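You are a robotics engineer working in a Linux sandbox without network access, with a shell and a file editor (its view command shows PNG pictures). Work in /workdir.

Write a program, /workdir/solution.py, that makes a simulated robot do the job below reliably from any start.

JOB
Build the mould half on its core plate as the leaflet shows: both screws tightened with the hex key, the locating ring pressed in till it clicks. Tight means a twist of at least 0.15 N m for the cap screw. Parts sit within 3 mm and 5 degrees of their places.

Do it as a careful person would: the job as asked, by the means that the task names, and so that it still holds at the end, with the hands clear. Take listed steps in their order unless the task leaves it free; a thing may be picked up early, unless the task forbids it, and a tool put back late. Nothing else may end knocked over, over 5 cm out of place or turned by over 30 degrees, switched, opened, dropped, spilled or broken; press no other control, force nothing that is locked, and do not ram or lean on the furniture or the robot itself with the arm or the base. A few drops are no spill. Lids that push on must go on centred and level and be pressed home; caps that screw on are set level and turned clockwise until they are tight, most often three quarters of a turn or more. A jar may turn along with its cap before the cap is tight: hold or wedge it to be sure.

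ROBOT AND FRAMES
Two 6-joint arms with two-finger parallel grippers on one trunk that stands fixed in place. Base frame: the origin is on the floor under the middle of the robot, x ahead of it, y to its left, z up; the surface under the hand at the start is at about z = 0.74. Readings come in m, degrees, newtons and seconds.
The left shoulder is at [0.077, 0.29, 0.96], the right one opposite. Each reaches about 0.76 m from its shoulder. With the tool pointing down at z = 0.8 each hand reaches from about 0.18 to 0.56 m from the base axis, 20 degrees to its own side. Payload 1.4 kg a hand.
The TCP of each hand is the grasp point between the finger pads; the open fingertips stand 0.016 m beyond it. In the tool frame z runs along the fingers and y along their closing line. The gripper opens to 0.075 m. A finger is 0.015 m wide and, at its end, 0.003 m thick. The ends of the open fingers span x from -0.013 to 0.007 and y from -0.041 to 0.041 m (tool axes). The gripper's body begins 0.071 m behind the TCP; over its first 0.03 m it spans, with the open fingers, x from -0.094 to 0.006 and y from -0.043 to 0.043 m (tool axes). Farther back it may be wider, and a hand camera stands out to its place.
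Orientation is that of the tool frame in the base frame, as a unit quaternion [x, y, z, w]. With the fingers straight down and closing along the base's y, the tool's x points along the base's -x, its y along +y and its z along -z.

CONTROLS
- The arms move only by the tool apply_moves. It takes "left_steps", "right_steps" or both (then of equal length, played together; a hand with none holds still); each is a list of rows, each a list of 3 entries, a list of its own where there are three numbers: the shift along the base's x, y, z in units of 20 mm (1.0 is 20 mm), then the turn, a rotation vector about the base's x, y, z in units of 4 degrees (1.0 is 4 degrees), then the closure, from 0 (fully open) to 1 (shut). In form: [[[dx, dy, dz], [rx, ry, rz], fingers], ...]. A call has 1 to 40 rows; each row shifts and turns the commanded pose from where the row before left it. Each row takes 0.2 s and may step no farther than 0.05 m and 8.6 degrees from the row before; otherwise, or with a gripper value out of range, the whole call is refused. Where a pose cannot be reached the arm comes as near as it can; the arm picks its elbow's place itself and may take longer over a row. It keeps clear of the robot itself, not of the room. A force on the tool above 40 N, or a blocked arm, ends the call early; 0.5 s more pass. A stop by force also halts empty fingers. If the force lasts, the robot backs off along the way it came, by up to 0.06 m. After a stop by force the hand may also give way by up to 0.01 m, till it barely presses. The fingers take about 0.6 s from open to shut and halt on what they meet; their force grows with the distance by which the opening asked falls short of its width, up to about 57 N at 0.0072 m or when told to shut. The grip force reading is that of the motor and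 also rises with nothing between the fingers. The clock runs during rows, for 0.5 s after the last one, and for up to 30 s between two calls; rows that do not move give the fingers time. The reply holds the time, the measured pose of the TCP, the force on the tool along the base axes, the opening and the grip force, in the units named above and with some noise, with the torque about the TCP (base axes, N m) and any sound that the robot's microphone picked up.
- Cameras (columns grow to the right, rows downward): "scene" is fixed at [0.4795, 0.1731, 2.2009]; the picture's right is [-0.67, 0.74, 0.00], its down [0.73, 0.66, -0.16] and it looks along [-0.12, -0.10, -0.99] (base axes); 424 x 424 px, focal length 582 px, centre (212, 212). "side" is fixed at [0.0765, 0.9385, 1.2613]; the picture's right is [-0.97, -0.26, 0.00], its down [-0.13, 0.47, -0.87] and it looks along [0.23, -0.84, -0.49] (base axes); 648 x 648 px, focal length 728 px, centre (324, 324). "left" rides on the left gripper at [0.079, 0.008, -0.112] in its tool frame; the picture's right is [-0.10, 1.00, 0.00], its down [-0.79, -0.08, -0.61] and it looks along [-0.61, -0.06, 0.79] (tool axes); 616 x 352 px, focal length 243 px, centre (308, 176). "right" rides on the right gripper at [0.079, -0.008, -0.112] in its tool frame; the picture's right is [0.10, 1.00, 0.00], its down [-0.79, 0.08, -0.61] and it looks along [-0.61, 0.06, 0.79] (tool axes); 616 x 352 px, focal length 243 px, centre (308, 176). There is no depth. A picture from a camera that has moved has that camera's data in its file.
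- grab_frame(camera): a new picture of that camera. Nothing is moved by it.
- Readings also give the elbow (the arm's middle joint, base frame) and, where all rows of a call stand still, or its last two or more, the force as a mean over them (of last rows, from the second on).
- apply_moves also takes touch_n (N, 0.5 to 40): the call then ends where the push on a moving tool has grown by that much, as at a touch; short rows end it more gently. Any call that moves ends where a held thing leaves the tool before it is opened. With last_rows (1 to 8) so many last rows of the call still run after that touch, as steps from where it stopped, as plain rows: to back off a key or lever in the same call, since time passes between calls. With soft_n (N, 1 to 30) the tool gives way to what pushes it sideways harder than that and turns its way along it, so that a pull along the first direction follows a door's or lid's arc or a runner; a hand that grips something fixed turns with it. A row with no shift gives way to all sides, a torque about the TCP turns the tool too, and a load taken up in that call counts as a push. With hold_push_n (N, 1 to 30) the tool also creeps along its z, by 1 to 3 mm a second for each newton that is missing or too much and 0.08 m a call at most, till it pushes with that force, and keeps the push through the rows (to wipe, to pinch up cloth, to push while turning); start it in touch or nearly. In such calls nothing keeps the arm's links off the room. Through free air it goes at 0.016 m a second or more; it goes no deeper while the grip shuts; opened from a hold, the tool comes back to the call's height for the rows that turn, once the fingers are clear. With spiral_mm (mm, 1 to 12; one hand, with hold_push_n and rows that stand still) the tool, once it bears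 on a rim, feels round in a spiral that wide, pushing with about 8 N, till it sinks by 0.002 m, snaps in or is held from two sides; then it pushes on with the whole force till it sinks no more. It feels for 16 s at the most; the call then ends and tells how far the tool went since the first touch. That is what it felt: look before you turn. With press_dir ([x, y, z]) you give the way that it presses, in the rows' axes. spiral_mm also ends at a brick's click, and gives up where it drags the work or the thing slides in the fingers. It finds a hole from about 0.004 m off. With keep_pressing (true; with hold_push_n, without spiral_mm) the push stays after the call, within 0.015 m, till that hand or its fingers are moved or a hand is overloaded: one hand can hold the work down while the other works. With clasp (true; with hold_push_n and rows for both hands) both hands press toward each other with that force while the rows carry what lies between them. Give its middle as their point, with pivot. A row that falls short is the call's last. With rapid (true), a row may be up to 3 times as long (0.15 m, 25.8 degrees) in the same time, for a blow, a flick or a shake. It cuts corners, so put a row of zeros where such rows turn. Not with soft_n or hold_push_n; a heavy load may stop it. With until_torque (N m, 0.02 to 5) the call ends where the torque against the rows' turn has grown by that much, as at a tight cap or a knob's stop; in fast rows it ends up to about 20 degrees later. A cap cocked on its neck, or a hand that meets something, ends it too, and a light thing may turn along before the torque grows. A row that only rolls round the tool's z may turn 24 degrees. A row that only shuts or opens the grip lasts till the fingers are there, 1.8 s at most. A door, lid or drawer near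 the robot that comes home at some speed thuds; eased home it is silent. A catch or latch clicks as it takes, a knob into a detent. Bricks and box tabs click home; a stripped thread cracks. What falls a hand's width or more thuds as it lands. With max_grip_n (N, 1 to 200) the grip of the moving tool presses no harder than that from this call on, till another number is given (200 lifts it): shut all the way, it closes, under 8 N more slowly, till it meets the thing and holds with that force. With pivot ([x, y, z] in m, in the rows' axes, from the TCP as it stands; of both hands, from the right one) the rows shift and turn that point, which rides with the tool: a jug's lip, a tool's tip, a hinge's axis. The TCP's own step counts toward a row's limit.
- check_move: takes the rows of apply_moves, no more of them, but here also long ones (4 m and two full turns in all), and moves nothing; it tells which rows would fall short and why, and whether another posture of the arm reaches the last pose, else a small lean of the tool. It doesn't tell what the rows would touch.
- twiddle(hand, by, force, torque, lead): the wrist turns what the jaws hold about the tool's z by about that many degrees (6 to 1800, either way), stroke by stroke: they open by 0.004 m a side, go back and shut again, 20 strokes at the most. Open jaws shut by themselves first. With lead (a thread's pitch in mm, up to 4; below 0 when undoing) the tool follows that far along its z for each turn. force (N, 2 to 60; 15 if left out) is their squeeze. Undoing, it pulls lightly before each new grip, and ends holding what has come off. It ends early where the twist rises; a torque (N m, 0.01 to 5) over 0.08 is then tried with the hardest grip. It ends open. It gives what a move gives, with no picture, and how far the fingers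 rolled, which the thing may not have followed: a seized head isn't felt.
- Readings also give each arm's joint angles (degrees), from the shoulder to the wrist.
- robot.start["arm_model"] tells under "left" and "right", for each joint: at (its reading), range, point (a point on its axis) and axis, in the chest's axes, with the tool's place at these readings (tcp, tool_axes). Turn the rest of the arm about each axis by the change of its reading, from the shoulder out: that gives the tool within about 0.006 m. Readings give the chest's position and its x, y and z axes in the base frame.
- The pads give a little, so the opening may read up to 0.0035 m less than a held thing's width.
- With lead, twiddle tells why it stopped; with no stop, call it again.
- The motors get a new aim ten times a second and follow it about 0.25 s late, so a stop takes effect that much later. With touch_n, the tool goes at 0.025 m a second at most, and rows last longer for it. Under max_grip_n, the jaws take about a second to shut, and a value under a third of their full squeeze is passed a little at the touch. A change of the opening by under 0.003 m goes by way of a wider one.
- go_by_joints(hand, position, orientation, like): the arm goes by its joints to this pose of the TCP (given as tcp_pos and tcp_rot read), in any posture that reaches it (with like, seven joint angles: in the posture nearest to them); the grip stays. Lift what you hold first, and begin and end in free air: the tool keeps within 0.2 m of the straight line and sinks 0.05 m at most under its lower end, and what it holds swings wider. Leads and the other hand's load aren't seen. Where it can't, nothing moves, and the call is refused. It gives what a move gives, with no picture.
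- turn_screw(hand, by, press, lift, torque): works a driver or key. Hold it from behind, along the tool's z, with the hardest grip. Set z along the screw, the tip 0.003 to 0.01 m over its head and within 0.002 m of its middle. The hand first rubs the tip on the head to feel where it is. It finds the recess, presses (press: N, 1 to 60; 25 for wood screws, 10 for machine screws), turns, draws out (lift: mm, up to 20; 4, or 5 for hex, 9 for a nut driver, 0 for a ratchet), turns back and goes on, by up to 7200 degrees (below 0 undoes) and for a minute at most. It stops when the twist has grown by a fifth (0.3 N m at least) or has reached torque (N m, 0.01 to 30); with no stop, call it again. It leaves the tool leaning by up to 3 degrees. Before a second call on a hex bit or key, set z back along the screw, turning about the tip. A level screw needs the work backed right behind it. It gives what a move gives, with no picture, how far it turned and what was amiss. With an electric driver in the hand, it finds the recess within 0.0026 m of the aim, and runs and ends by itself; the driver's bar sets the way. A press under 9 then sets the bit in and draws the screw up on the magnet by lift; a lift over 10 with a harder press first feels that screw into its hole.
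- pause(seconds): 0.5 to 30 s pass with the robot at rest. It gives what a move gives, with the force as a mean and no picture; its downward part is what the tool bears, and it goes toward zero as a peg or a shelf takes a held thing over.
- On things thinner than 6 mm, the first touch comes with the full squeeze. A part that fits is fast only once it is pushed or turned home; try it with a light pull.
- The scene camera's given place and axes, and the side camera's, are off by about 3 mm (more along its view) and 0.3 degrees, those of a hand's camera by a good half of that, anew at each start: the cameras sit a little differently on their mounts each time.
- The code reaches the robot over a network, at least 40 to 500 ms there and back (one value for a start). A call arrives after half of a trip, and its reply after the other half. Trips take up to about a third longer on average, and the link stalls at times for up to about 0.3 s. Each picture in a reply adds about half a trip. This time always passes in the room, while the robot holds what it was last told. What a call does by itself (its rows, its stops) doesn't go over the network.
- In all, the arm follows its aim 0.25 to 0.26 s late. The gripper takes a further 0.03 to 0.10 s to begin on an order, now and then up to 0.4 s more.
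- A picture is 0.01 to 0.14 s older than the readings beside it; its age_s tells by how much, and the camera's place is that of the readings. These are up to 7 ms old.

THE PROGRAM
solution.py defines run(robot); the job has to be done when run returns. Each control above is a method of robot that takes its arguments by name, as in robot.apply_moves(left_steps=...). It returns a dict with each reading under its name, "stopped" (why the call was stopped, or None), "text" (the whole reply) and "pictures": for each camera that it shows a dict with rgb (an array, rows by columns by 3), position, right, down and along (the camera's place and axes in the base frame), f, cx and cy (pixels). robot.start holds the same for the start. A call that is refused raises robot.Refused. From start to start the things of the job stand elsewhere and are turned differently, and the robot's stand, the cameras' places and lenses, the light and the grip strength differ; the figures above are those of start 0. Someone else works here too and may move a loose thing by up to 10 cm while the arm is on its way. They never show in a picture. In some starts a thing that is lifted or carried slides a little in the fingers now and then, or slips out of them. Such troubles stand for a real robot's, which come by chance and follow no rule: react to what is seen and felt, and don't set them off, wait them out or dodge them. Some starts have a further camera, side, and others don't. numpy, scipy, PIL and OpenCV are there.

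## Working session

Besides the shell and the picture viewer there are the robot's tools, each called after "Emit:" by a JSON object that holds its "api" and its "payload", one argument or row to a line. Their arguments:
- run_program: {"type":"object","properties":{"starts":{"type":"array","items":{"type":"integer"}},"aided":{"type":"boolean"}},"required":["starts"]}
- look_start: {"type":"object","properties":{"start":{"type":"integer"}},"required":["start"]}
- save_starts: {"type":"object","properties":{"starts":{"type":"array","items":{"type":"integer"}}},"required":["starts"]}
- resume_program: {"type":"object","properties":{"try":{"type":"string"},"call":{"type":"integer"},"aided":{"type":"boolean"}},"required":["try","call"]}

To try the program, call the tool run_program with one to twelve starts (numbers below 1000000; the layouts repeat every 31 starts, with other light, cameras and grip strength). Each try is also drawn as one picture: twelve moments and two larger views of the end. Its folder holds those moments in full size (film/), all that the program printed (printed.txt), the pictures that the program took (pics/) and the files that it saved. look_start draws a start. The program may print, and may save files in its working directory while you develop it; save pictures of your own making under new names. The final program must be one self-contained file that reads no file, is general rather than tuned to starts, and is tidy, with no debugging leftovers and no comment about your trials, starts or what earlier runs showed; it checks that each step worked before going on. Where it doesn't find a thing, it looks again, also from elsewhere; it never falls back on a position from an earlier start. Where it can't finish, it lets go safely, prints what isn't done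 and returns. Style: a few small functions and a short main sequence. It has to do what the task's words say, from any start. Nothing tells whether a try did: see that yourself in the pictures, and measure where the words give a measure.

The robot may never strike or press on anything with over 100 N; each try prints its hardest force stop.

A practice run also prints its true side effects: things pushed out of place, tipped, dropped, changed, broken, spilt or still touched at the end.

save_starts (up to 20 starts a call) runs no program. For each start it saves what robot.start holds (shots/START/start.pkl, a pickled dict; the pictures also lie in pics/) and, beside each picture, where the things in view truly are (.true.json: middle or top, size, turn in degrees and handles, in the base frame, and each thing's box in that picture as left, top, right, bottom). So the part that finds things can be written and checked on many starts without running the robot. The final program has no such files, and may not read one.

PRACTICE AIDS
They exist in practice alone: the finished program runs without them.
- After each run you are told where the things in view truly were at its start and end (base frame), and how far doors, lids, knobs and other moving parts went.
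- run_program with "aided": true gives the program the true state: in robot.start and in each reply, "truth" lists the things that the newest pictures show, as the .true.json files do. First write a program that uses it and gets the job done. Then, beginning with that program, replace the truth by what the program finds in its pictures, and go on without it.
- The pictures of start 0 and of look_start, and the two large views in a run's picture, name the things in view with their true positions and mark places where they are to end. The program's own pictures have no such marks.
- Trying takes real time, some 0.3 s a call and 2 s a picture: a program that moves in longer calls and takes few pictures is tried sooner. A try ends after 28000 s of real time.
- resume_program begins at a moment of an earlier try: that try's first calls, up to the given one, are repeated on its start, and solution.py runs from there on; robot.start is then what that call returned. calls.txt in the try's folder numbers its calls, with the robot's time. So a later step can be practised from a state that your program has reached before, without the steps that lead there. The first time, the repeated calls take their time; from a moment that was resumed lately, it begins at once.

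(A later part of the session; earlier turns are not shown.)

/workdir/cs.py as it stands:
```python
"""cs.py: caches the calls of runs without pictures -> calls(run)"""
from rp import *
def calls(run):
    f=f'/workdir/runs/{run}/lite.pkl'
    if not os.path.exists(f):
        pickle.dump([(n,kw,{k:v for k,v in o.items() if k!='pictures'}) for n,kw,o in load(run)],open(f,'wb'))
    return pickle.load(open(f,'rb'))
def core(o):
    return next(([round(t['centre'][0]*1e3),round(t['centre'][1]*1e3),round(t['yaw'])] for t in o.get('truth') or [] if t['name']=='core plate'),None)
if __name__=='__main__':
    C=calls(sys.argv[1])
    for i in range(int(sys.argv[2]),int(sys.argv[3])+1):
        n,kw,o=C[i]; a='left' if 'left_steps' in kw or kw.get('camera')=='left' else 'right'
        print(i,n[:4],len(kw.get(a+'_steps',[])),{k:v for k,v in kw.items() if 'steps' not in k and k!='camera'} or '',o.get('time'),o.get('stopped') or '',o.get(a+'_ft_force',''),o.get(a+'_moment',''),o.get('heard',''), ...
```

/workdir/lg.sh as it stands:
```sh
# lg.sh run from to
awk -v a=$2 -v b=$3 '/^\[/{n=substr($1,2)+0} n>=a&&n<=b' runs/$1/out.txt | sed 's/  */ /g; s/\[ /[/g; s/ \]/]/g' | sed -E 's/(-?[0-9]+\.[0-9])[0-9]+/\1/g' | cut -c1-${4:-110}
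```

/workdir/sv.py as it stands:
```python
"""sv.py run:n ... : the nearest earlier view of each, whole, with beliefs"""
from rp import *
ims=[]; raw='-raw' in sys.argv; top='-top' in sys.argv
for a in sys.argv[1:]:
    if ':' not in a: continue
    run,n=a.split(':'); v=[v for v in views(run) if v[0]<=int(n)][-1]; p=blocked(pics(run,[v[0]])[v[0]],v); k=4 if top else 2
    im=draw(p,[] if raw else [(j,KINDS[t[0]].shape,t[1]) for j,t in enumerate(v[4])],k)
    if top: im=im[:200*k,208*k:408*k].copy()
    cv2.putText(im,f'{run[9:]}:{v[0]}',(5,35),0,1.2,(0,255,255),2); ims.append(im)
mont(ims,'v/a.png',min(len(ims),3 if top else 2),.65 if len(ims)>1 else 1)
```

View /workdir/v/a.png

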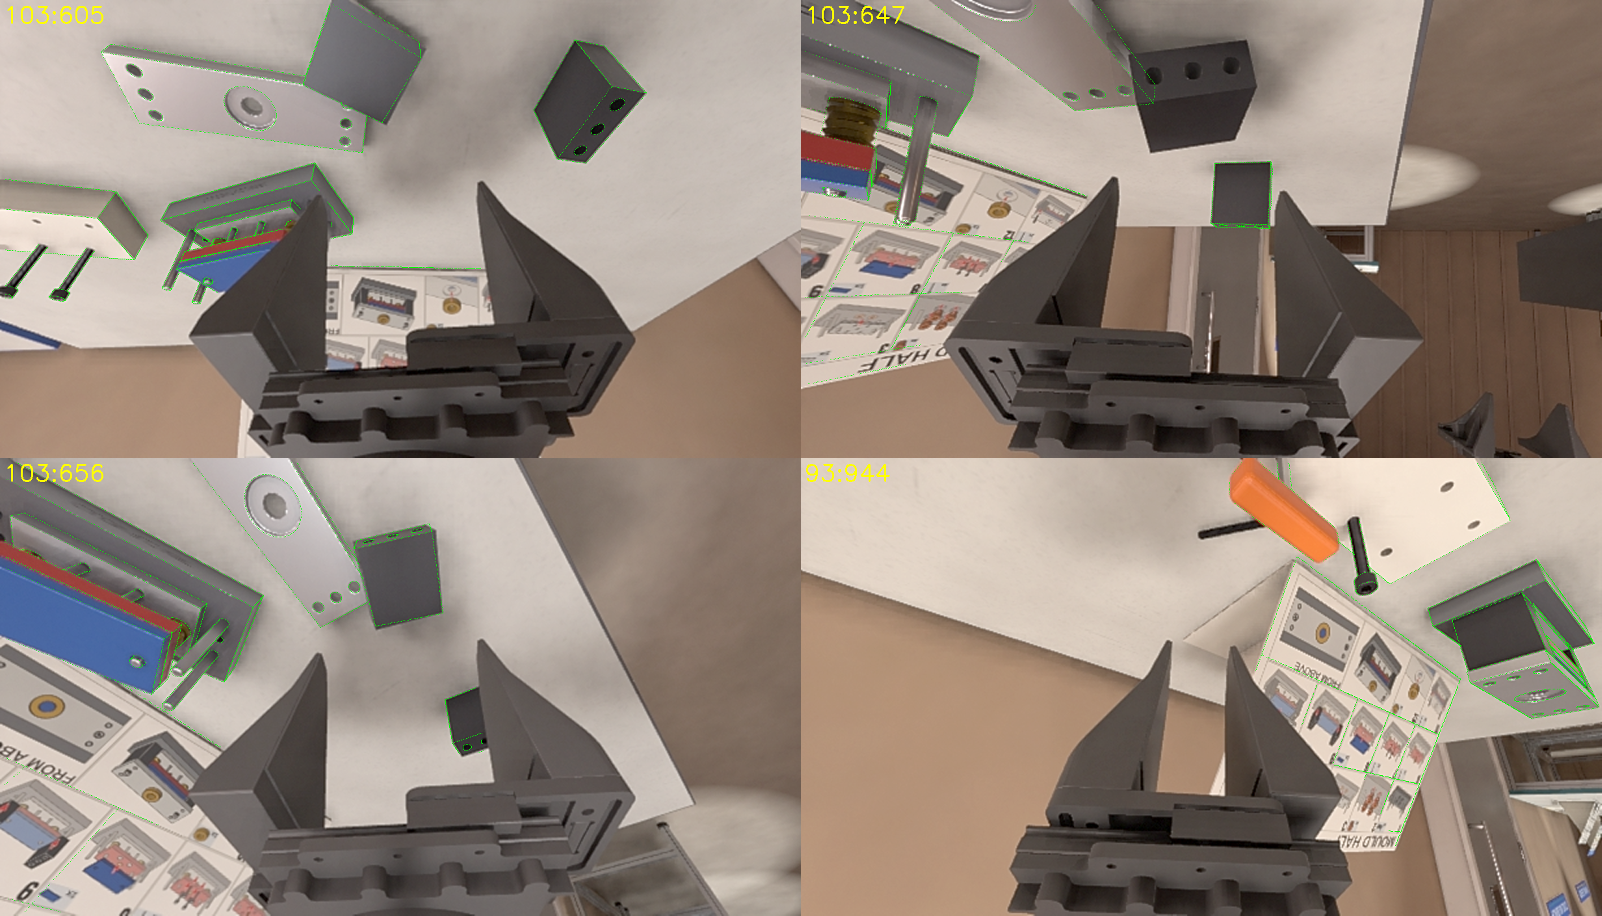

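```bash
cd /workdir && sh lg.sh 019_start93 617 660 100 | awk '/wiggled|sink/{k++; if(k%4!=1) next} {print}' | head -16; python sv.py 019_start93:627 019_start93:635 019_start93:715 019_start93:787; python - <<'E'
from cs import *
C=calls('019_start113'); last=None
for i,(n,kw,o) in enumerate(C[:400]):
    t=[t for t in o.get('truth') or [] if t['name']=='core insert']
    if t:
        p=(np.array(t[0]['centre'])*1e3).round()
        if last is None or abs(p-last).max()>15: print(i,p.tolist(),end='; '); last=p
E
sh lg.sh 019_start113 39 400 110 | grep -E "plan|found core|LOST" | head -12
```

```text
[617] found cap screw [290.1 -158.6 743.5] 0.0 [0.8 1. 0.4]
[617] plan cap screw right tilt 85 x 0 w 12 price 7.9 take 0.5 use 1.8 
[624] width 11.7 [-0.0 0.5 -1.4 -0.0 0.0 0.1]
[626] hold True [0.9 0.7 6.9] [5.9 0.0 0.6 0.0 -4.3 -0.]
[628] hold True [0.8 0.7 1.0] [1.2 0.0 0.1 0.0 -0.8 -0.]
[630] hold True [0.8 0.7 0.4] [0.7 -0.0 0.0 -0. -0.5 -0.]
[633] sink to 71 [2.5 2.6 74.6 1.0 -0.6 0.0]
[637] sink to 68 [2.8 4.2 74.8 1.2 -0.9 -0.3]
[641] sink to 68 [1.7 2.8 74.7 1.0 -0.8 -0.3]
[646] hold True [0.8 0.7 0.1] [1.3 0.0 0.0 0.0 -0.9 0.]
[651] sink to 68 [2.7 2.8 74.4 0.8 -0.9 -0.3]
[655] sink to 68 [1.5 3.6 74.5 1.1 -0.9 -0.1]
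0 [317.0, -479.0, 751.0]; 38 [317.0, -479.0, 779.0]; 41 [363.0, -426.0, 352.0]; 42 [222.0, -420.0, 46.0]; 43 [145.0, -418.0, 11.0]; [95] LOST core insert [0.5 1. 0.0]
[132] found core insert [384.1 -207.3 740.] 1.0 [0.8 1. 0.0]
[338] plan core insert right tilt 30 x 0 w 22 price 6.3 take 1.4 use 4.9 
```

View /workdir/v/a.png

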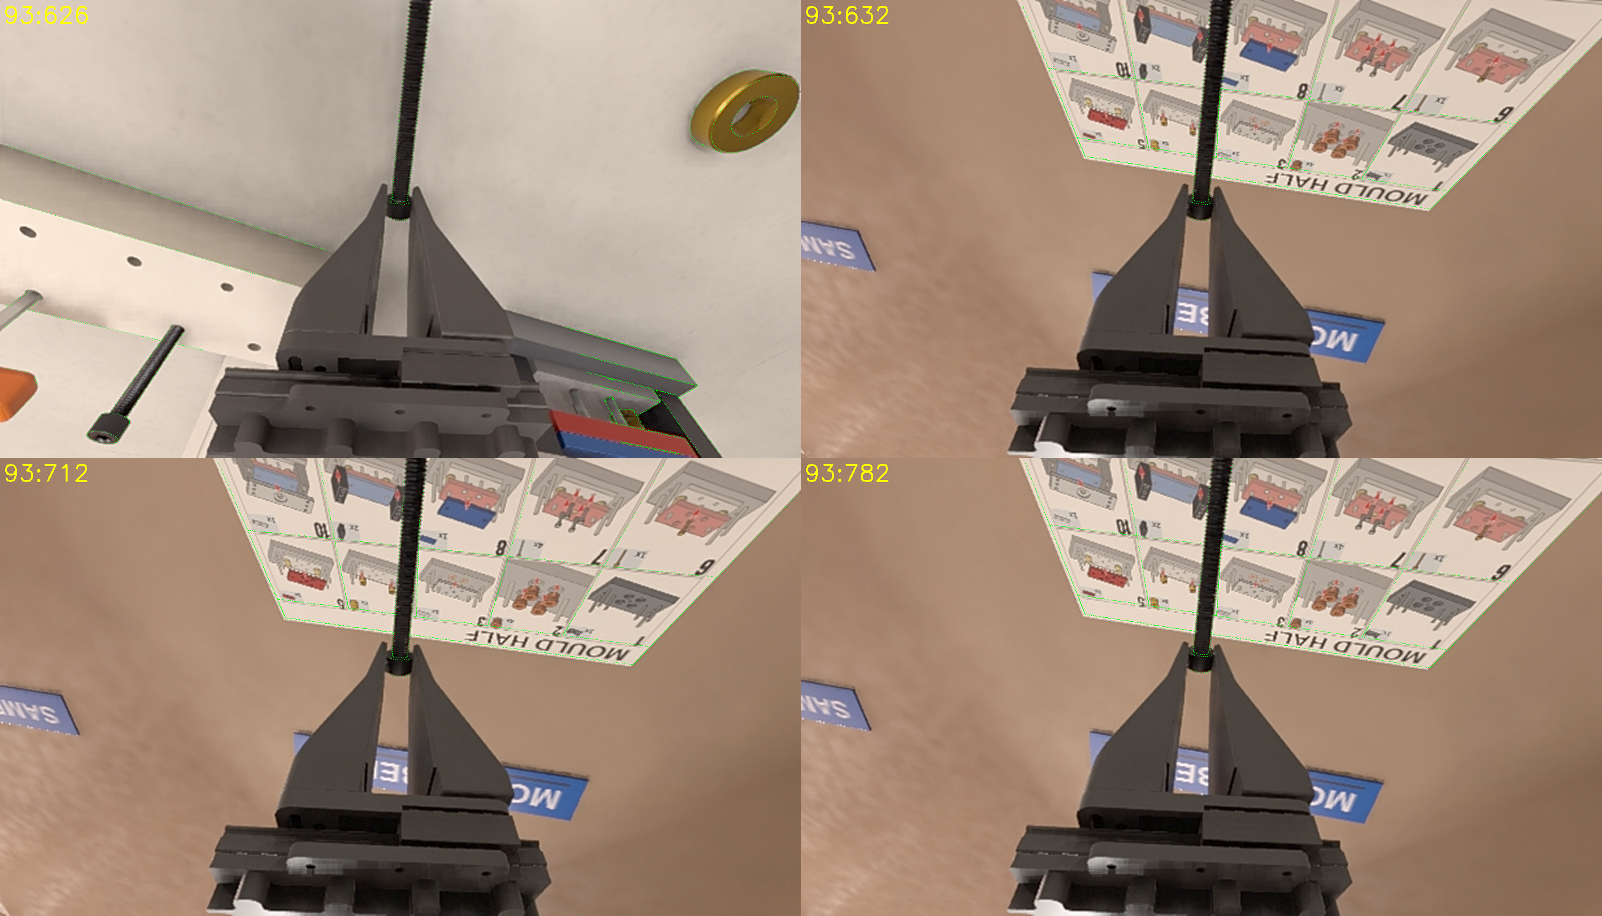

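```bash
cd /workdir && ls && wc -l src/* && cat build.py
```

```text
ba.py
bak
build.py
cal0.py
cm.py
corefits.pkl
cr.py
cs.py
cv.py
d2.py
dev.py
dims.py
ed.py
ev.sh
exlib.py
exlib2.py
fp.py
fq.py
fr.py
fr2.py
hs.py
hu.py
jc.py
kf.py
kin0.py
kv.py
ld.py
lf.py
lg.sh
lib.py
ls.py
mont.py
o1
oor.py
pics
rb.py
rd.py
rg.py
rk.py
rp.py
runs
rv.py
sh.py
shots
si.py
sl.py
sm.sh
sm2.sh
smoke.py
solution.py
src
st.py
st.sh
start0
stats.py
sv.py
t1.py
t10.py
t11.py
t12.py
t13.py
t14.py
t15.py
t16.py
t17.py
t18.py
t19.py
t2.py
t3.py
t4.py
t5.py
t6.py
t7.py
t8.py
t9.py
tops.py
tw.py
v
views.pkl
views2.pkl
vis0.py
wc.py
wt.py
x_a.py
x_drop.py
x_main.py
x_probe.py
x_rock.py
x_short.py
x_survey.py
x_touch.py
  244 src/a_geometry.py
  156 src/b_vision.py
  239 src/c_belief.py
  101 src/d_find.py
   90 src/e_terrain.py
  190 src/f_arm.py
  301 src/g_world.py
  102 src/h_plan.py
  290 src/i_handle.py
  152 src/j_screw.py
   85 src/k_main.py
 1950 total
import sys,glob,time,re
src=''.join(open(f).read() for f in sorted(glob.glob('/workdir/src/[a-y]_*.py'))).rstrip()+'\n'
open('/workdir/lib.py','w').write(src+'\n\ndef log(*a): print(*a)\n')
open('/workdir/bak/%s.py'%time.strftime('%d%H%M%S'),'w').write(src)
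if sys.argv[1:]==['final']:
    open('/workdir/solution.py','w').write(re.sub(r'(?m)^ *log\(.*\n','',src))
elif len(sys.argv)>1:
    open('/workdir/solution.py','w').write(src+''.join('\n\n'+open(f).read() for f in sys.argv[1:]))
```

```bash
cd /workdir && cat src/k_main.py src/j_screw.py
```

```text
# ---------------------------------------------------------------- the job

STACK = ('core insert', 'support plate', 'return spring', 'pin retainer', 'sprue puller', 'ejector pin',
         'ejector plate', 'spacer block', 'clamp plate', 'cap screw')


def get_bearings(world):
    """Finds the things and learns the arms' errors."""
    world.look()
    park_arms(world)
    for thing in world.known():
        thing.lost = bool(thing.match and thing.match.share < 0.85 and not thing.parent)
    world.look()
    for arm in world.arms:
        large = [t for t in world.known() if t.shape.size[X] > 100 and t is not world.leaflet]
        if large:
            mark = min(large, key=lambda t: norm((t.pose - arm.tool.shoulder)[:2, 3]) - 250 * (t is world.core))
            calibrate(arm, carry(mark.pose, mark.shape.solids[0]).mean(0))
        survey(arm)
    search(world, lambda: all(thing.known for thing in world.things[1:]))
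    world.spots = np.array([flat(t.pose[:3, 3]) for t in world.known() if t is not world.leaflet])


def install(world, name, seat):
    """Puts one part into its seat on the core plate and sees that it sits there."""
    spare, core = [thing for thing in world.named(name) if not thing.fitted], world.core
    slack = 7 if name in ('cap screw', 'locating ring') else 2.2
    for _ in range(4):
        find(world, spare)
        there = [thing for thing in spare if thing.sits(core, seat, 99)]
        for thing in there:
            if thing.sits(core, seat, 12) and not thing.sits(core, seat, slack):
                press(world, thing, 5)
            thing.fitted = thing.sits(core, seat, slack)
            if thing.fitted:
                return
        fit(fetch(world, there or spare, seating(spare[0], core, seat)), core, seat)
    raise Trouble(f'the {name} does not sit in its place')


def press_ring(world):
    """Sets the locating ring in and presses it till it has clicked; if it won't, it is set in anew."""
    ring, core = world.named('locating ring')[0], world.core
    seat = ring.kind.seats[0]
    for force in (12, 17, 22):
        ring.fitted = False
        install(world, ring.name, seat)
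        press(world, ring, force)
        if ring.seen is False:
            ring.lose()
        elif 'snap' in world.sounds or 'click' in world.sounds:
            return
    fit(fetch(world, [ring], seating(ring, core, seat)), core, seat)
    raise Trouble('the locating ring does not click')


def persist(world, step, *arguments):
    """Tries a step several times; True once it has worked."""
    for attempt in range(6):
        world.setbacks = attempt
        try:
            if attempt:
                free_hands(world)
                peer(world, world.core.pose[:3, 3])
            step(world, *arguments)
            return True
        except (Trouble, ValueError, world.robot.Refused) as trouble:
            log('TROUBLE')
            print(trouble)
    return False


def run(robot):
    world = World(robot)
    steps = [('finding the parts', get_bearings)]
    steps += [(f'fitting the {name}', install, name, seat) for name in STACK for seat in KINDS[name].seats]
    steps += [('tightening a cap screw', tighten, screw) for screw in world.named('cap screw')]
    steps += [('putting the hex key back', free_hands), ('pressing the locating ring in', press_ring)]
    while steps and persist(world, *steps[0][1:]):
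        steps.pop(0)
    persist(world, free_hands)
    persist(world, park_arms)
    print('Not done: ' + ', '.join(step[0] for step in steps) if steps else 'The mould half is built.')


# ---------------------------------------------------------------- turning the screws

SOCKET, PITCH, HOME = 5.5, 1.25, 16.8
TIGHT = 0.32  # N m as read: the twist that the job asks for, and more than the joints' friction on top
SPANS = (186, 126, 66)  # whole sixths of a turn and the key's play in the socket


def socket_of(screw):
    """Where the key's tip stands when it is in a screw."""
    return shift(*(screw.pose @ shift(z=screw.shape.top - SOCKET))[:3, 3])


def is_in(key, screw):
    x, y, z = gap(socket_of(screw), key.pose)[:3]
    log('  in?', np.array([x, y, z]))
    return -4.2 < z < 2.7 and np.hypot(x, y) < 5


def best_stroke(screw, arm, grip, terrain):
    """The price of the best stroke with the key, the yaw at which it starts, and how far it turns."""
    yaws = np.arange(360, 0, -3)
    prices = np.tile(access(arm, terrain, socket_of(screw) @ turn(Z, yaws), grip, 14)[:, 0], 2)
    poor_view = 25 * (grip.width > 60) + 25 * (grip.pose[Z, X] > -0.45) + 5 * (grip.pose[Z, X] < -0.88)
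    options = []
    for span in SPANS:
        worst = np.lib.stride_tricks.sliding_window_view(prices, span // 3 + 1)[:len(yaws)].max(1)
        options.append((worst.min() + poor_view + 2000 / span - 10, yaws[worst.argmin()], span))
    return min(options)


def turning(arm, foot, angles, force):
    """The path that turns the key clockwise about its tip, pressing it down."""
    return [arm.pressing(arm.tool.joints_for(foot @ turn(Z, -angle) @ inv(arm.held.local)), foot[:3, 3], force)
            for angle in angles]


def key_angle(arm, foot):
    return (30 - gap(foot, arm.held.pose)[5]) % 360 - 30


def key_twist(arm):
    return abs(arm.reply[arm.name + '_moment'][Z])


def sweep(arm, foot, end, force):
    """Turns the key on to an angle, and in small steps once it meets resistance; True if the screw is tight.

    The first row is a plain turn, since it sets the axis for the stop on torque.
    """
    start = key_angle(arm, foot) + 8
    path = [arm.tool.joints_for(foot @ turn(Z, -5) @ inv(foot) @ arm.tool.pose_at(arm.aim + arm.lead))]
    path += turning(arm, foot, np.linspace(start, end, int(abs(end - start) / 5) + 2), force)
    try:
        arm.follow(path, np.arange(len(path)) > 0, until_torque=0.7 * TIGHT)
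        if key_twist(arm) < TIGHT / 2:
            return False
    except Stopped as stop:
        if 'torque' not in str(stop):
            raise
    for angle in key_angle(arm, foot) + np.arange(1.2, 14, 1.2):
        arm.follow(turning(arm, foot, [angle] * 3, 4))
        log('  twist %.0f' % angle, arm.reply[arm.name + '_moment'])
        if key_twist(arm) > TIGHT:
            return True
    return False


def land(arm, foot):
    """Sets the key's tip on the screw's head and presses lightly."""
    path = arm.straight(foot @ shift(z=SOCKET - 2) @ inv(arm.held.local), 3)
    arm.follow([*path, *(arm.pressing(path[-1], foot[:3, 3], force) for force in (0.8, 1.6, 2.5, 2.5))])


def turn_back(arm, foot):
    """Draws the key out of the screw and turns it back above it."""
    angle, lift = key_angle(arm, foot) - 5, SOCKET + 8
    path = turning(arm, foot, [angle + 3, angle], 0)
    arm.follow(path + [turning(arm, foot @ shift(z=height), [angle], 0)[0] for height in np.linspace(3, lift + 1, 4)])
    for _ in range(2):
        if gap(foot, arm.held.pose)[Z] < SOCKET + 3:
            log('  sticks', gap(foot, arm.held.pose))
            arm.rise(10, 5)
    arm.settle(glide([arm.aim] + turning(arm, foot @ shift(z=lift), np.linspace(angle, 0, 12), 0), 30))


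def stroke(arm, screw, foot, span, aligned):
    """Puts the key into a screw and turns it; tells whether it went in and whether the screw is tight.

    A key whose flats are aligned with the socket's is wiggled in; any other is turned on the head till it drops in.
    """
    land(arm, foot)
    direct, tight = is_in(arm.held, screw), False
    if aligned and not direct:
        wiggle(arm, foot, 3, 3.2)
    if not direct and not is_in(arm.held, screw):
        tight = sweep(arm, foot @ shift(z=SOCKET - 2), 62, 3.2)
    went_in = is_in(arm.held, screw)
    if went_in:
        tight = tight or sweep(arm, foot @ shift(z=-1), span, 2)
        screw.local = shift(z=max(-PITCH * (span - 6) / 360, HOME - screw.local[Z, 3])) @ screw.local
    log('STROKE', 0, 1 - went_in, 'direct' if direct else 'search', 'screw', screw.local[:3, 3], 'end', gap(foot, arm.held.pose)[:3], went_in and tight)
    turn_back(arm, foot)
    return went_in, went_in and tight


def tighten(world, screw):
    """Turns a screw with the hex key, stroke by stroke, till it is tight."""
    arm = fetch(world, world.named('hex key'), lambda *way: best_stroke(screw, *way)[0])
    key, (_, start, span) = arm.held, best_stroke(screw, arm, arm.hold, world.terrain())
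    log('stroke', _, start, span)
    gripped, misses, turned = key.local, 0, 0

    def foot():
        if not screw.known:
            raise Moved('the mould is not where it was')
        return socket_of(screw) @ turn(Z, start)
    screw.doubt(spread_of((0.2, 0.2, 1.5, 0.1, 0.1, 0)))
    while turned < 3000:
        if abs(key_angle(arm, foot())) > 10 or norm(gap(foot(), key.pose)[:2]) > 20:
            arm.travel(shift(z=SOCKET + 20) @ foot() @ inv(key.local))
        key.doubt(spread_of((0.4, 0.05, 0.4, 0.3, 0.8 + misses / 2, 0.3), arm.hold.pinch))
        screw.doubt(spread_of((0.1, 0.1, 0.3 + misses, 0.1, 0.1, 0)))
        post_watcher(arm, key.pose[:3, 3])
        line_up(arm, foot, SOCKET + 8)
        arm.other.park()
        log('  key', gap(gripped, key.local))
        aside = shift(*RANDOM.normal(0, 0.3 * misses, 2))
        went_in, tight = stroke(arm, screw, foot() @ aside, span, turned > 0 and not misses)
        if tight:
            return check_screw(arm, screw)
        misses, turned = 0 if went_in else misses + 1, turned + went_in * span
        if misses == 3 and span > SPANS[-1]:
            start, span = start - 60, span - 60
        if misses == 6 or norm(gap(gripped, key.local)[:3]) > 12:
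            raise Trouble('the hex key needs a new grip')
    raise Trouble('the cap screw does not get tight')


def check_screw(arm, screw):
    """Sees that a screw's head has come down on the clamp plate; the last twist may have turned the mould."""
    core = screw.parent
    core.doubt(spread_of((3, 3, 0, 0, 0, 5)))
    arm.world.look(arm)
    post_watcher(arm, arm.held.pose[:3, 3])
    screw.put(core, shift(*screw.local[:2, 3], HOME), IN_HOLE)
    arm.world.look(arm if arm.other.parked else arm.other, screw, [jammed(screw, 9)], discover=False)
    arm.other.park()
    log('  screw ends', screw.seen, screw.local[:3, 3], screw.match and np.array(screw.match[2:]))
    if screw.local[Z, 3] > HOME + 2:
        raise Trouble('the cap screw sticks before it is down')
```

```bash
cd /workdir && cat src/i_handle.py
```

```text
# ---------------------------------------------------------------- taking and setting down

def confirm(arm, thing, grip=None):
    """Looks whether a thing is still where it was, with room for a grip."""
    before = thing.pose
    arm.world.look(arm, thing, [] if thing.parent else [nudged(thing)])
    log('  confirm', thing.seen, thing.match and np.array(thing.match[2:]), gap(before, thing.pose)) if not thing.seen or thing.match.support < .6 or norm(gap(before, thing.pose)[:3]) > 1 else 0
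    if not thing.known or norm(gap(before, thing.pose)) > 12:
        raise Moved(f'the {thing.name} is not where it was')
    if grip and arm.price(shift(z=[2]) @ thing.pose @ grip.pose, arm.world.terrain(thing), grip.opening - 4)[0] >= 1000:
        raise Moved(f'there is no room to take the {thing.name}')


def take(arm, thing, grip, turned):
    """Grips a thing and lifts it free."""
    thing.rebase(turned)
    above = carry(thing.pose, thing.shape.corners)[:, Z].max() - (thing.pose @ grip.pinch)[Z, 3] + 16
    arm.closure = 1 - grip.opening / OPENING
    arm.travel(shift(z=above + 35) @ thing.pose @ grip.pose)
    confirm(arm, thing, grip)
    for _ in range(3):
        arm.settle(arm.straight(shift(z=above) @ thing.pose @ grip.pose, 12))
        confirm(arm, thing, grip)
        if norm((arm.tool.pose - thing.pose @ grip.pose)[:2, 3]) < 1.8:
            break
    arm.lower(thing.pose @ grip.pose)
    arm.grip(0)
    log('  width %.1f' % arm.opening, gap(thing.pose @ grip.pinch, arm.tool.pose @ inv(grip.pose) @ grip.pinch))
    if not -4 < arm.opening - grip.width < 2:
        arm.grip(grip.opening)
        arm.rise(above)
        thing.lose()
        raise Trouble(f'the fingers missed the {thing.name}')
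    lift = headroom(thing)
    note_grip(arm, thing, grip)
    arm.rise(lift + 8)
    check_hold(arm)


def note_grip(arm, thing, grip):
    """From now on the thing rides with the tool; the jaws have centred and squared it."""
    squared = np.array([0, 1, 0, 1, 0, 1])
    thing.attach(arm.tool)
    thing.rebase(grip.pinch)
    thing.local = thing.local @ twist(gap(thing.local, inv(grip.pose) @ grip.pinch) * squared)
    thing.doubt(spread_of((0.4, 0.4, 0.3, 0.8, 1.2 + 2 * thing.fallen, 0.6)), keep=1 - squared)
    thing.rebase(inv(grip.pinch))
    arm.held, arm.hold, thing.fallen = thing, grip, False


def check_hold(arm):
    """Looks how the held thing sits in the fingers: it may have slid down or swung."""
    thing = arm.held
    jolts = [Jolt(np.zeros(6), spread_of((0.3, 0.3, 0.3, 2, 1.5, 0.5), arm.hold.pinch)), along(-thing.pose[Z, :3], 10)]
    log() if (before := thing.local) is None else 0
    arm.world.look(arm, thing, jolts)
    if not arm.other.parked:
        log() if (own := (thing.local, thing.seen, thing.match and np.array(thing.match[2:]))) is None else 0
        thing.doubt(spread_of((0.5, 0.2, 1, 0.1, 1.2, 0.1), arm.hold.pinch))
        arm.world.look(arm.other, thing, jolts, discover=False)
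        log('  across', *own[1:], thing.seen, thing.match and np.array(thing.match[2:]), gap(own[0], thing.local)[:3], 'core', arm.world.core.match and np.array(arm.world.core.match[2:]))
    log('  hold', thing.seen, thing.match and np.array(thing.match[2:]), gap(before, thing.local)) if not thing.seen or thing.match.support < .55 or norm(gap(before, thing.local)) > .9 else 0


def line_up(arm, target, height, tolerance=0.8):
    """Brings the held thing to a height over its target, as exactly as the camera shows."""
    thing = arm.held
    for attempt in range(9):
        pose = shift(z=height) @ target() @ inv(thing.local)
        if norm((pose - arm.tool.pose)[:2, 3]) > 25 or norm(gap(pose, arm.tool.pose)[3:]) > 25:
            arm.travel(shift(z=20) @ pose, settle=True)
        elif attempt or norm(gap(pose, arm.tool.pose)) > 2:
            arm.settle(arm.straight(pose, 10))
        check_hold(arm)
        miss = gap(shift(z=height) @ target(), thing.pose)
        aside = norm(miss[:2]) + abs(miss[5]) * RAD * thing.shape.size[X] / 3
        if aside < tolerance * 1.25 ** attempt and -4 < miss[Z] < 4 + attempt:
            log('  line', attempt, miss) if attempt > 2 else 0
            return
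    raise Trouble(f'the {thing.name} cannot be lined up')


def wiggle(arm, target, radius, force):
    """Moves the held thing round in growing circles, tapping it down."""
    thing = arm.held
    foot = target @ shift(z=gap(target, thing.pose)[Z] - 0.5)
    phase = np.arange(26) * 0.8
    size = radius * np.minimum(np.linspace(0.2, 1.15, 26), np.linspace(8, 0, 26))
    swings = np.c_[np.cos(phase), np.sin(phase), 0 * phase, 0.2 * np.cos(0.6 * phase), 0.2 * np.sin(0.6 * phase),
                   0.4 * np.sin(1.45 * phase)]
    path = arm.tool.joints_for(foot @ twist(swings * size[:, None]) @ inv(thing.local))
    pushes = itertools.cycle((force, force, 0))
    arm.follow([arm.pressing(joints, foot[:3, 3], push) for joints, push in zip(path, pushes)])


def sink(arm, target, floor, enough):
    """Lowers the held thing gate by gate, working it in where it catches; gives the height that it gets to."""
    thing, stuck = arm.held, 0
    height = gap(target, thing.pose)[Z]
    while height > (enough if stuck else floor + 1.8) and stuck < 4:
        gate = next((gate for gate in thing.kind.gates if gate < height + 4.5), 0)
        aim = max(min(gate, height + 2) - 7, height - (7 if stuck else 25), floor - 1)
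        arm.follow(arm.straight(target @ shift(z=aim - 0.5) @ inv(thing.local), 3))
        log('  sink to %.0f' % aim, gap(target, thing.pose))
        if gap(target, thing.pose)[Z] > aim + 2.8:
            wiggle(arm, target, 2.5 + 1.3 * stuck, 1.6 + 0.3 * stuck)
            log('  wiggled', gap(target, thing.pose))
        before, height = height, gap(target, thing.pose)[Z]
        stuck = stuck + 1 if height > before - 1.5 else 0
    return height


def let_go(arm, parent, local, spread, jolts=()):
    """Opens the fingers, rises, and sees whether the thing is where it should now be."""
    thing, arm.held = arm.held, None
    thing.put(parent, local, spread)
    thing.seen = None
    arm.relax()
    arm.grip(arm.hold.opening)
    arm.rise(50, 10)
    arm.world.look(arm, thing, jolts)
    log('  left', thing.seen, thing.match and np.array(thing.match[2:]), gap(local, thing.local))
    for _ in range(2):
        if not thing.seen and thing.known:
            peer(arm.world, carry(thing.pose, thing.shape.solids[0]).mean(0), thing, jolts)
            log('  peered', thing.seen, thing.match and np.array(thing.match[2:]), gap(local, thing.local))
    if not thing.seen:
        thing.lose()


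def best_turn(arm, pose, rise, drops):
    """The turn of the held thing, and the height for letting go, that suit the arm best at a pose."""
    thing = arm.held
    slid = rotate(pose, (inv(thing.local) - arm.hold.pose)[:3, 3])[Z]
    poses = shift(z=slid - np.clip(slid, -1.5, 0)) @ pose @ thing.symmetries
    prices = access(arm, arm.world.terrain(), poses, arm.hold, rise, drops)
    turned, drop = np.unravel_index(prices.argmin(), prices.shape)
    log('  PRICE', prices.min()) if prices.min() > 100 else 0
    return thing.symmetries[turned], drops[drop]


def set_down(arm, stop):
    """Puts the held thing on the table or into the rack."""
    thing, rack = arm.held, arm.world.rack
    if carry(stop, thing.shape.corners)[:, Z].min() > TABLE + 3:
        return fit(arm, rack, inv(rack.pose) @ stop)
    stop = stop @ best_turn(arm, stop, 20, DROPS[:1])[0]
    line_up(arm, lambda: stop, 14, 4)
    arm.lower(shift(z=-0.5) @ stop @ inv(thing.local))
    thing.lost = thing.fallen = stop[Z, Z] < 0.999 or rack in thing.holes
    let_go(arm, None, stop, spread_of(ON_TABLE, level_axes(stop)))


def fit(arm, base, seat):
    """Puts the held thing into its seat on another one."""
    thing, gates = arm.held, arm.held.kind.gates
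    thing.holes[base] = seat
    hover = gates[0] + (22 if thing.name == 'cap screw' else 7)  # a dark tip doesn't show against its hole

    def target():
        if not base.known:
            raise Trouble(f'the {base.name} is not where it was')
        return base.pose @ seat @ turned @ shift(*aside * arm.hold.pinch[:3, X])
    for aside in (0, 2, -2):
        turned, _ = best_turn(arm, base.pose @ seat, hover + 8, DROPS)
        line_up(arm, target, hover)
        _, drop = best_turn(arm, base.pose @ seat, hover + 8, DROPS)
        enough = np.clip(gates[-1] - 4, drop + 2.5, drop + 8)
        height = sink(arm, target(), drop, enough)
        if height < max(enough, gates[0] - 25, 5) and norm(gap(target(), thing.pose)[:2]) < 10:
            return let_go(arm, base, seat @ turned, IN_HOLE, [jammed(thing, max(height, 0) + 4)])
        arm.relax()
        arm.rise(hover + 7 - height, 4)
        thing.doubt(spread_of((0.5, 0.2, 0.5, 1, 2.5, 0.3), arm.hold.pinch))
    raise Trouble(f'the {thing.name} does not go in')


def press(world, thing, force):
    """Presses on a thing's top with the fingertips, and looks how far it has gone."""
    opening = {'locating ring': 21, 'return spring': 11, 'core insert': 9}.get(thing.name, 0 if thing.round else 20)
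    top, terrain = thing.pose @ shift(z=thing.shape.top), world.terrain(thing)
    poses = (top @ thing.symmetries[:, None] @ [np.matmul(*fingertips(tilt)) for tilt in STEEP]).reshape(-1, 4, 4)
    prices = np.array([arm.price(shift(z=1) @ poses, terrain, opening) + 8 * poses[:, Z, Z]
                       + norm(arm.tool.shoulder - top) / 100 for arm in world.arms])
    if prices.min() > 900:
        raise Trouble(f'no hand can press on the {thing.name}')
    arm, pose = world.arms[prices.min(1).argmin()], poses[prices.min(0).argmin()]
    arm.closure = 1 - opening / OPENING
    arm.travel(shift(z=35) @ pose)
    for _ in range(2):
        world.look(arm)
        arm.settle(arm.straight(shift(z=9) @ pose, 10))
    arm.follow(arm.straight(shift(z=-2) @ pose, 3))
    touching = arm.tool.joints_for(shift(z=-2) @ pose)
    log('  touch', (arm.tool.pose - pose)[:3, 3])
    arm.follow(np.linspace(arm.aim, arm.pressing(touching, top[:3, 3], force), 12))
    log('  press', force, (arm.tool.pose - pose)[:3, 3], arm.reply[arm.name + '_ft_force'])
    arm.follow(glide([arm.aim, touching], 10))
    arm.rise(45)
    thing.doubt(spread_of((0.1, 0.1, 2.5, 0.3, 0.3, 0)))
    world.look(arm)
    log('  pressed', thing.seen, thing.local[:3, 3])


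def shove(world, plate):
    """Pushes a plate that is hard to reach along the table to where it is easier; False if that doesn't pay."""
    terrain, options = world.terrain(plate), []

    def taking(places):
        return np.min([access(arm, terrain, places @ turned, grip, 20)[:, 0]
                       for arm, grip, turned in itertools.product(world.arms, grips(plate), plate.symmetries)], 0)
    now = taking(plate.pose[None])[0]
    for side in plate.pose @ turn(Z, np.array([90, -90])) @ shift(45, 0, 1.5) if now > 25 else ():
        pushes = side @ shift(-np.arange(0, 100, 5))
        places = pushes[:-3] @ inv(side) @ plate.pose
        free = (terrain.height(carry(places, plate.shape.edges[:, :3]), 1) == TABLE).all(1).cumprod()
        prices = np.convolve(taking(places) + 1000 * (1 - free), (0.5, 0.5), 'valid')
        for arm, yaw, tilt in itertools.product(world.arms, (0, 180), STEEP + (-25, -35, -45)):
            way = pushes[:prices.argmin() + 4] @ turn(Z, yaw) @ np.matmul(*fingertips(tilt))
            hindrance = arm.price(np.r_[shift(z=35) @ way[:1], way], terrain, 40).max()
            options.append((prices.min() + hindrance / (1 if hindrance >= 1000 else 3) + abs(tilt) / 30, arm, way))
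    price, arm, way = min(options, key=lambda option: option[0], default=(now, None, None))
    if price > min(now, 1000) - 12:
        return False
    log('shove', len(way), now, price, way[-1][:2, 3] - way[0][:2, 3])
    arm.closure = 1 - 40 / OPENING
    arm.travel(shift(z=35) @ way[0], settle=True)
    confirm(arm, plate)
    arm.lower(way[0])
    arm.follow(arm.straight(way[-1], 4))
    arm.follow(arm.straight(shift(z=45) @ way[-3], 8))
    plate.lost = True
    world.look(arm)
    return True


def put_back(arm):
    """Returns the held thing to the rack if it came from there, or else sets it down on free table."""
    thing, world, terrain = arm.held, arm.world, arm.world.terrain()
    rests = thing.rests(True) + attitudes(thing) + [thing.resting(np.eye(4))]
    for stops in itertools.chain([rack_stops(world, thing)] * 2, (table_stops(world, thing, terrain, [r]) for r in rests)):
        prices = [access(arm, terrain, stop @ thing.symmetries, arm.hold, 35).min() for stop in stops]
        if arm.held and min(prices, default=1000) < 1000:
            try:
                return set_down(arm, stops[np.argmin(prices + 2 * np.sign(np.arange(len(stops))))])
            except Trouble as trouble:
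                print(trouble)
                arm.draw_clear()
    raise Trouble(f'the {thing.name} could not be put down')


def free_hands(world):
    """Draws the hands clear and puts back what they hold."""
    for arm in world.arms:
        arm.draw_clear()
        if arm.held:
            put_back(arm)


def fetch(world, things, use):
    """Takes one of some equal things in a grip that suits its use, setting it down on the way if need be."""
    for arm in world.arms:
        if arm.held in things and use(arm, arm.hold, world.terrain()) < 25:
            return arm
    free_hands(world)
    for _ in range(12):
        thing = find(world, things)
        try:
            if thing.flat and not thing.parent and shove(world, thing):
                continue
            arm, grip, turned, stop = plan(world, thing, use)
            take(arm, thing, grip, turned)
            if stop is None:
                return arm
            set_down(arm, stop)
        except Moved as news:
            print(news)
    raise Trouble(f'the {things[0].name} cannot be taken')


def find(world, things):
    """The first of some equal things that is known; what is missing of them, or the core plate, is looked for."""
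    for wanted in (world.core, *(thing.parent or thing for thing in things)):
        search(world, lambda: wanted.known, wanted.pose[:3, 3])
    thing = next((thing for thing in things if thing.known), None)
    if not thing or not world.core.known:
        raise Trouble(f'the {things[0].name if world.core.known else world.core.name} cannot be found')
    return thing
```

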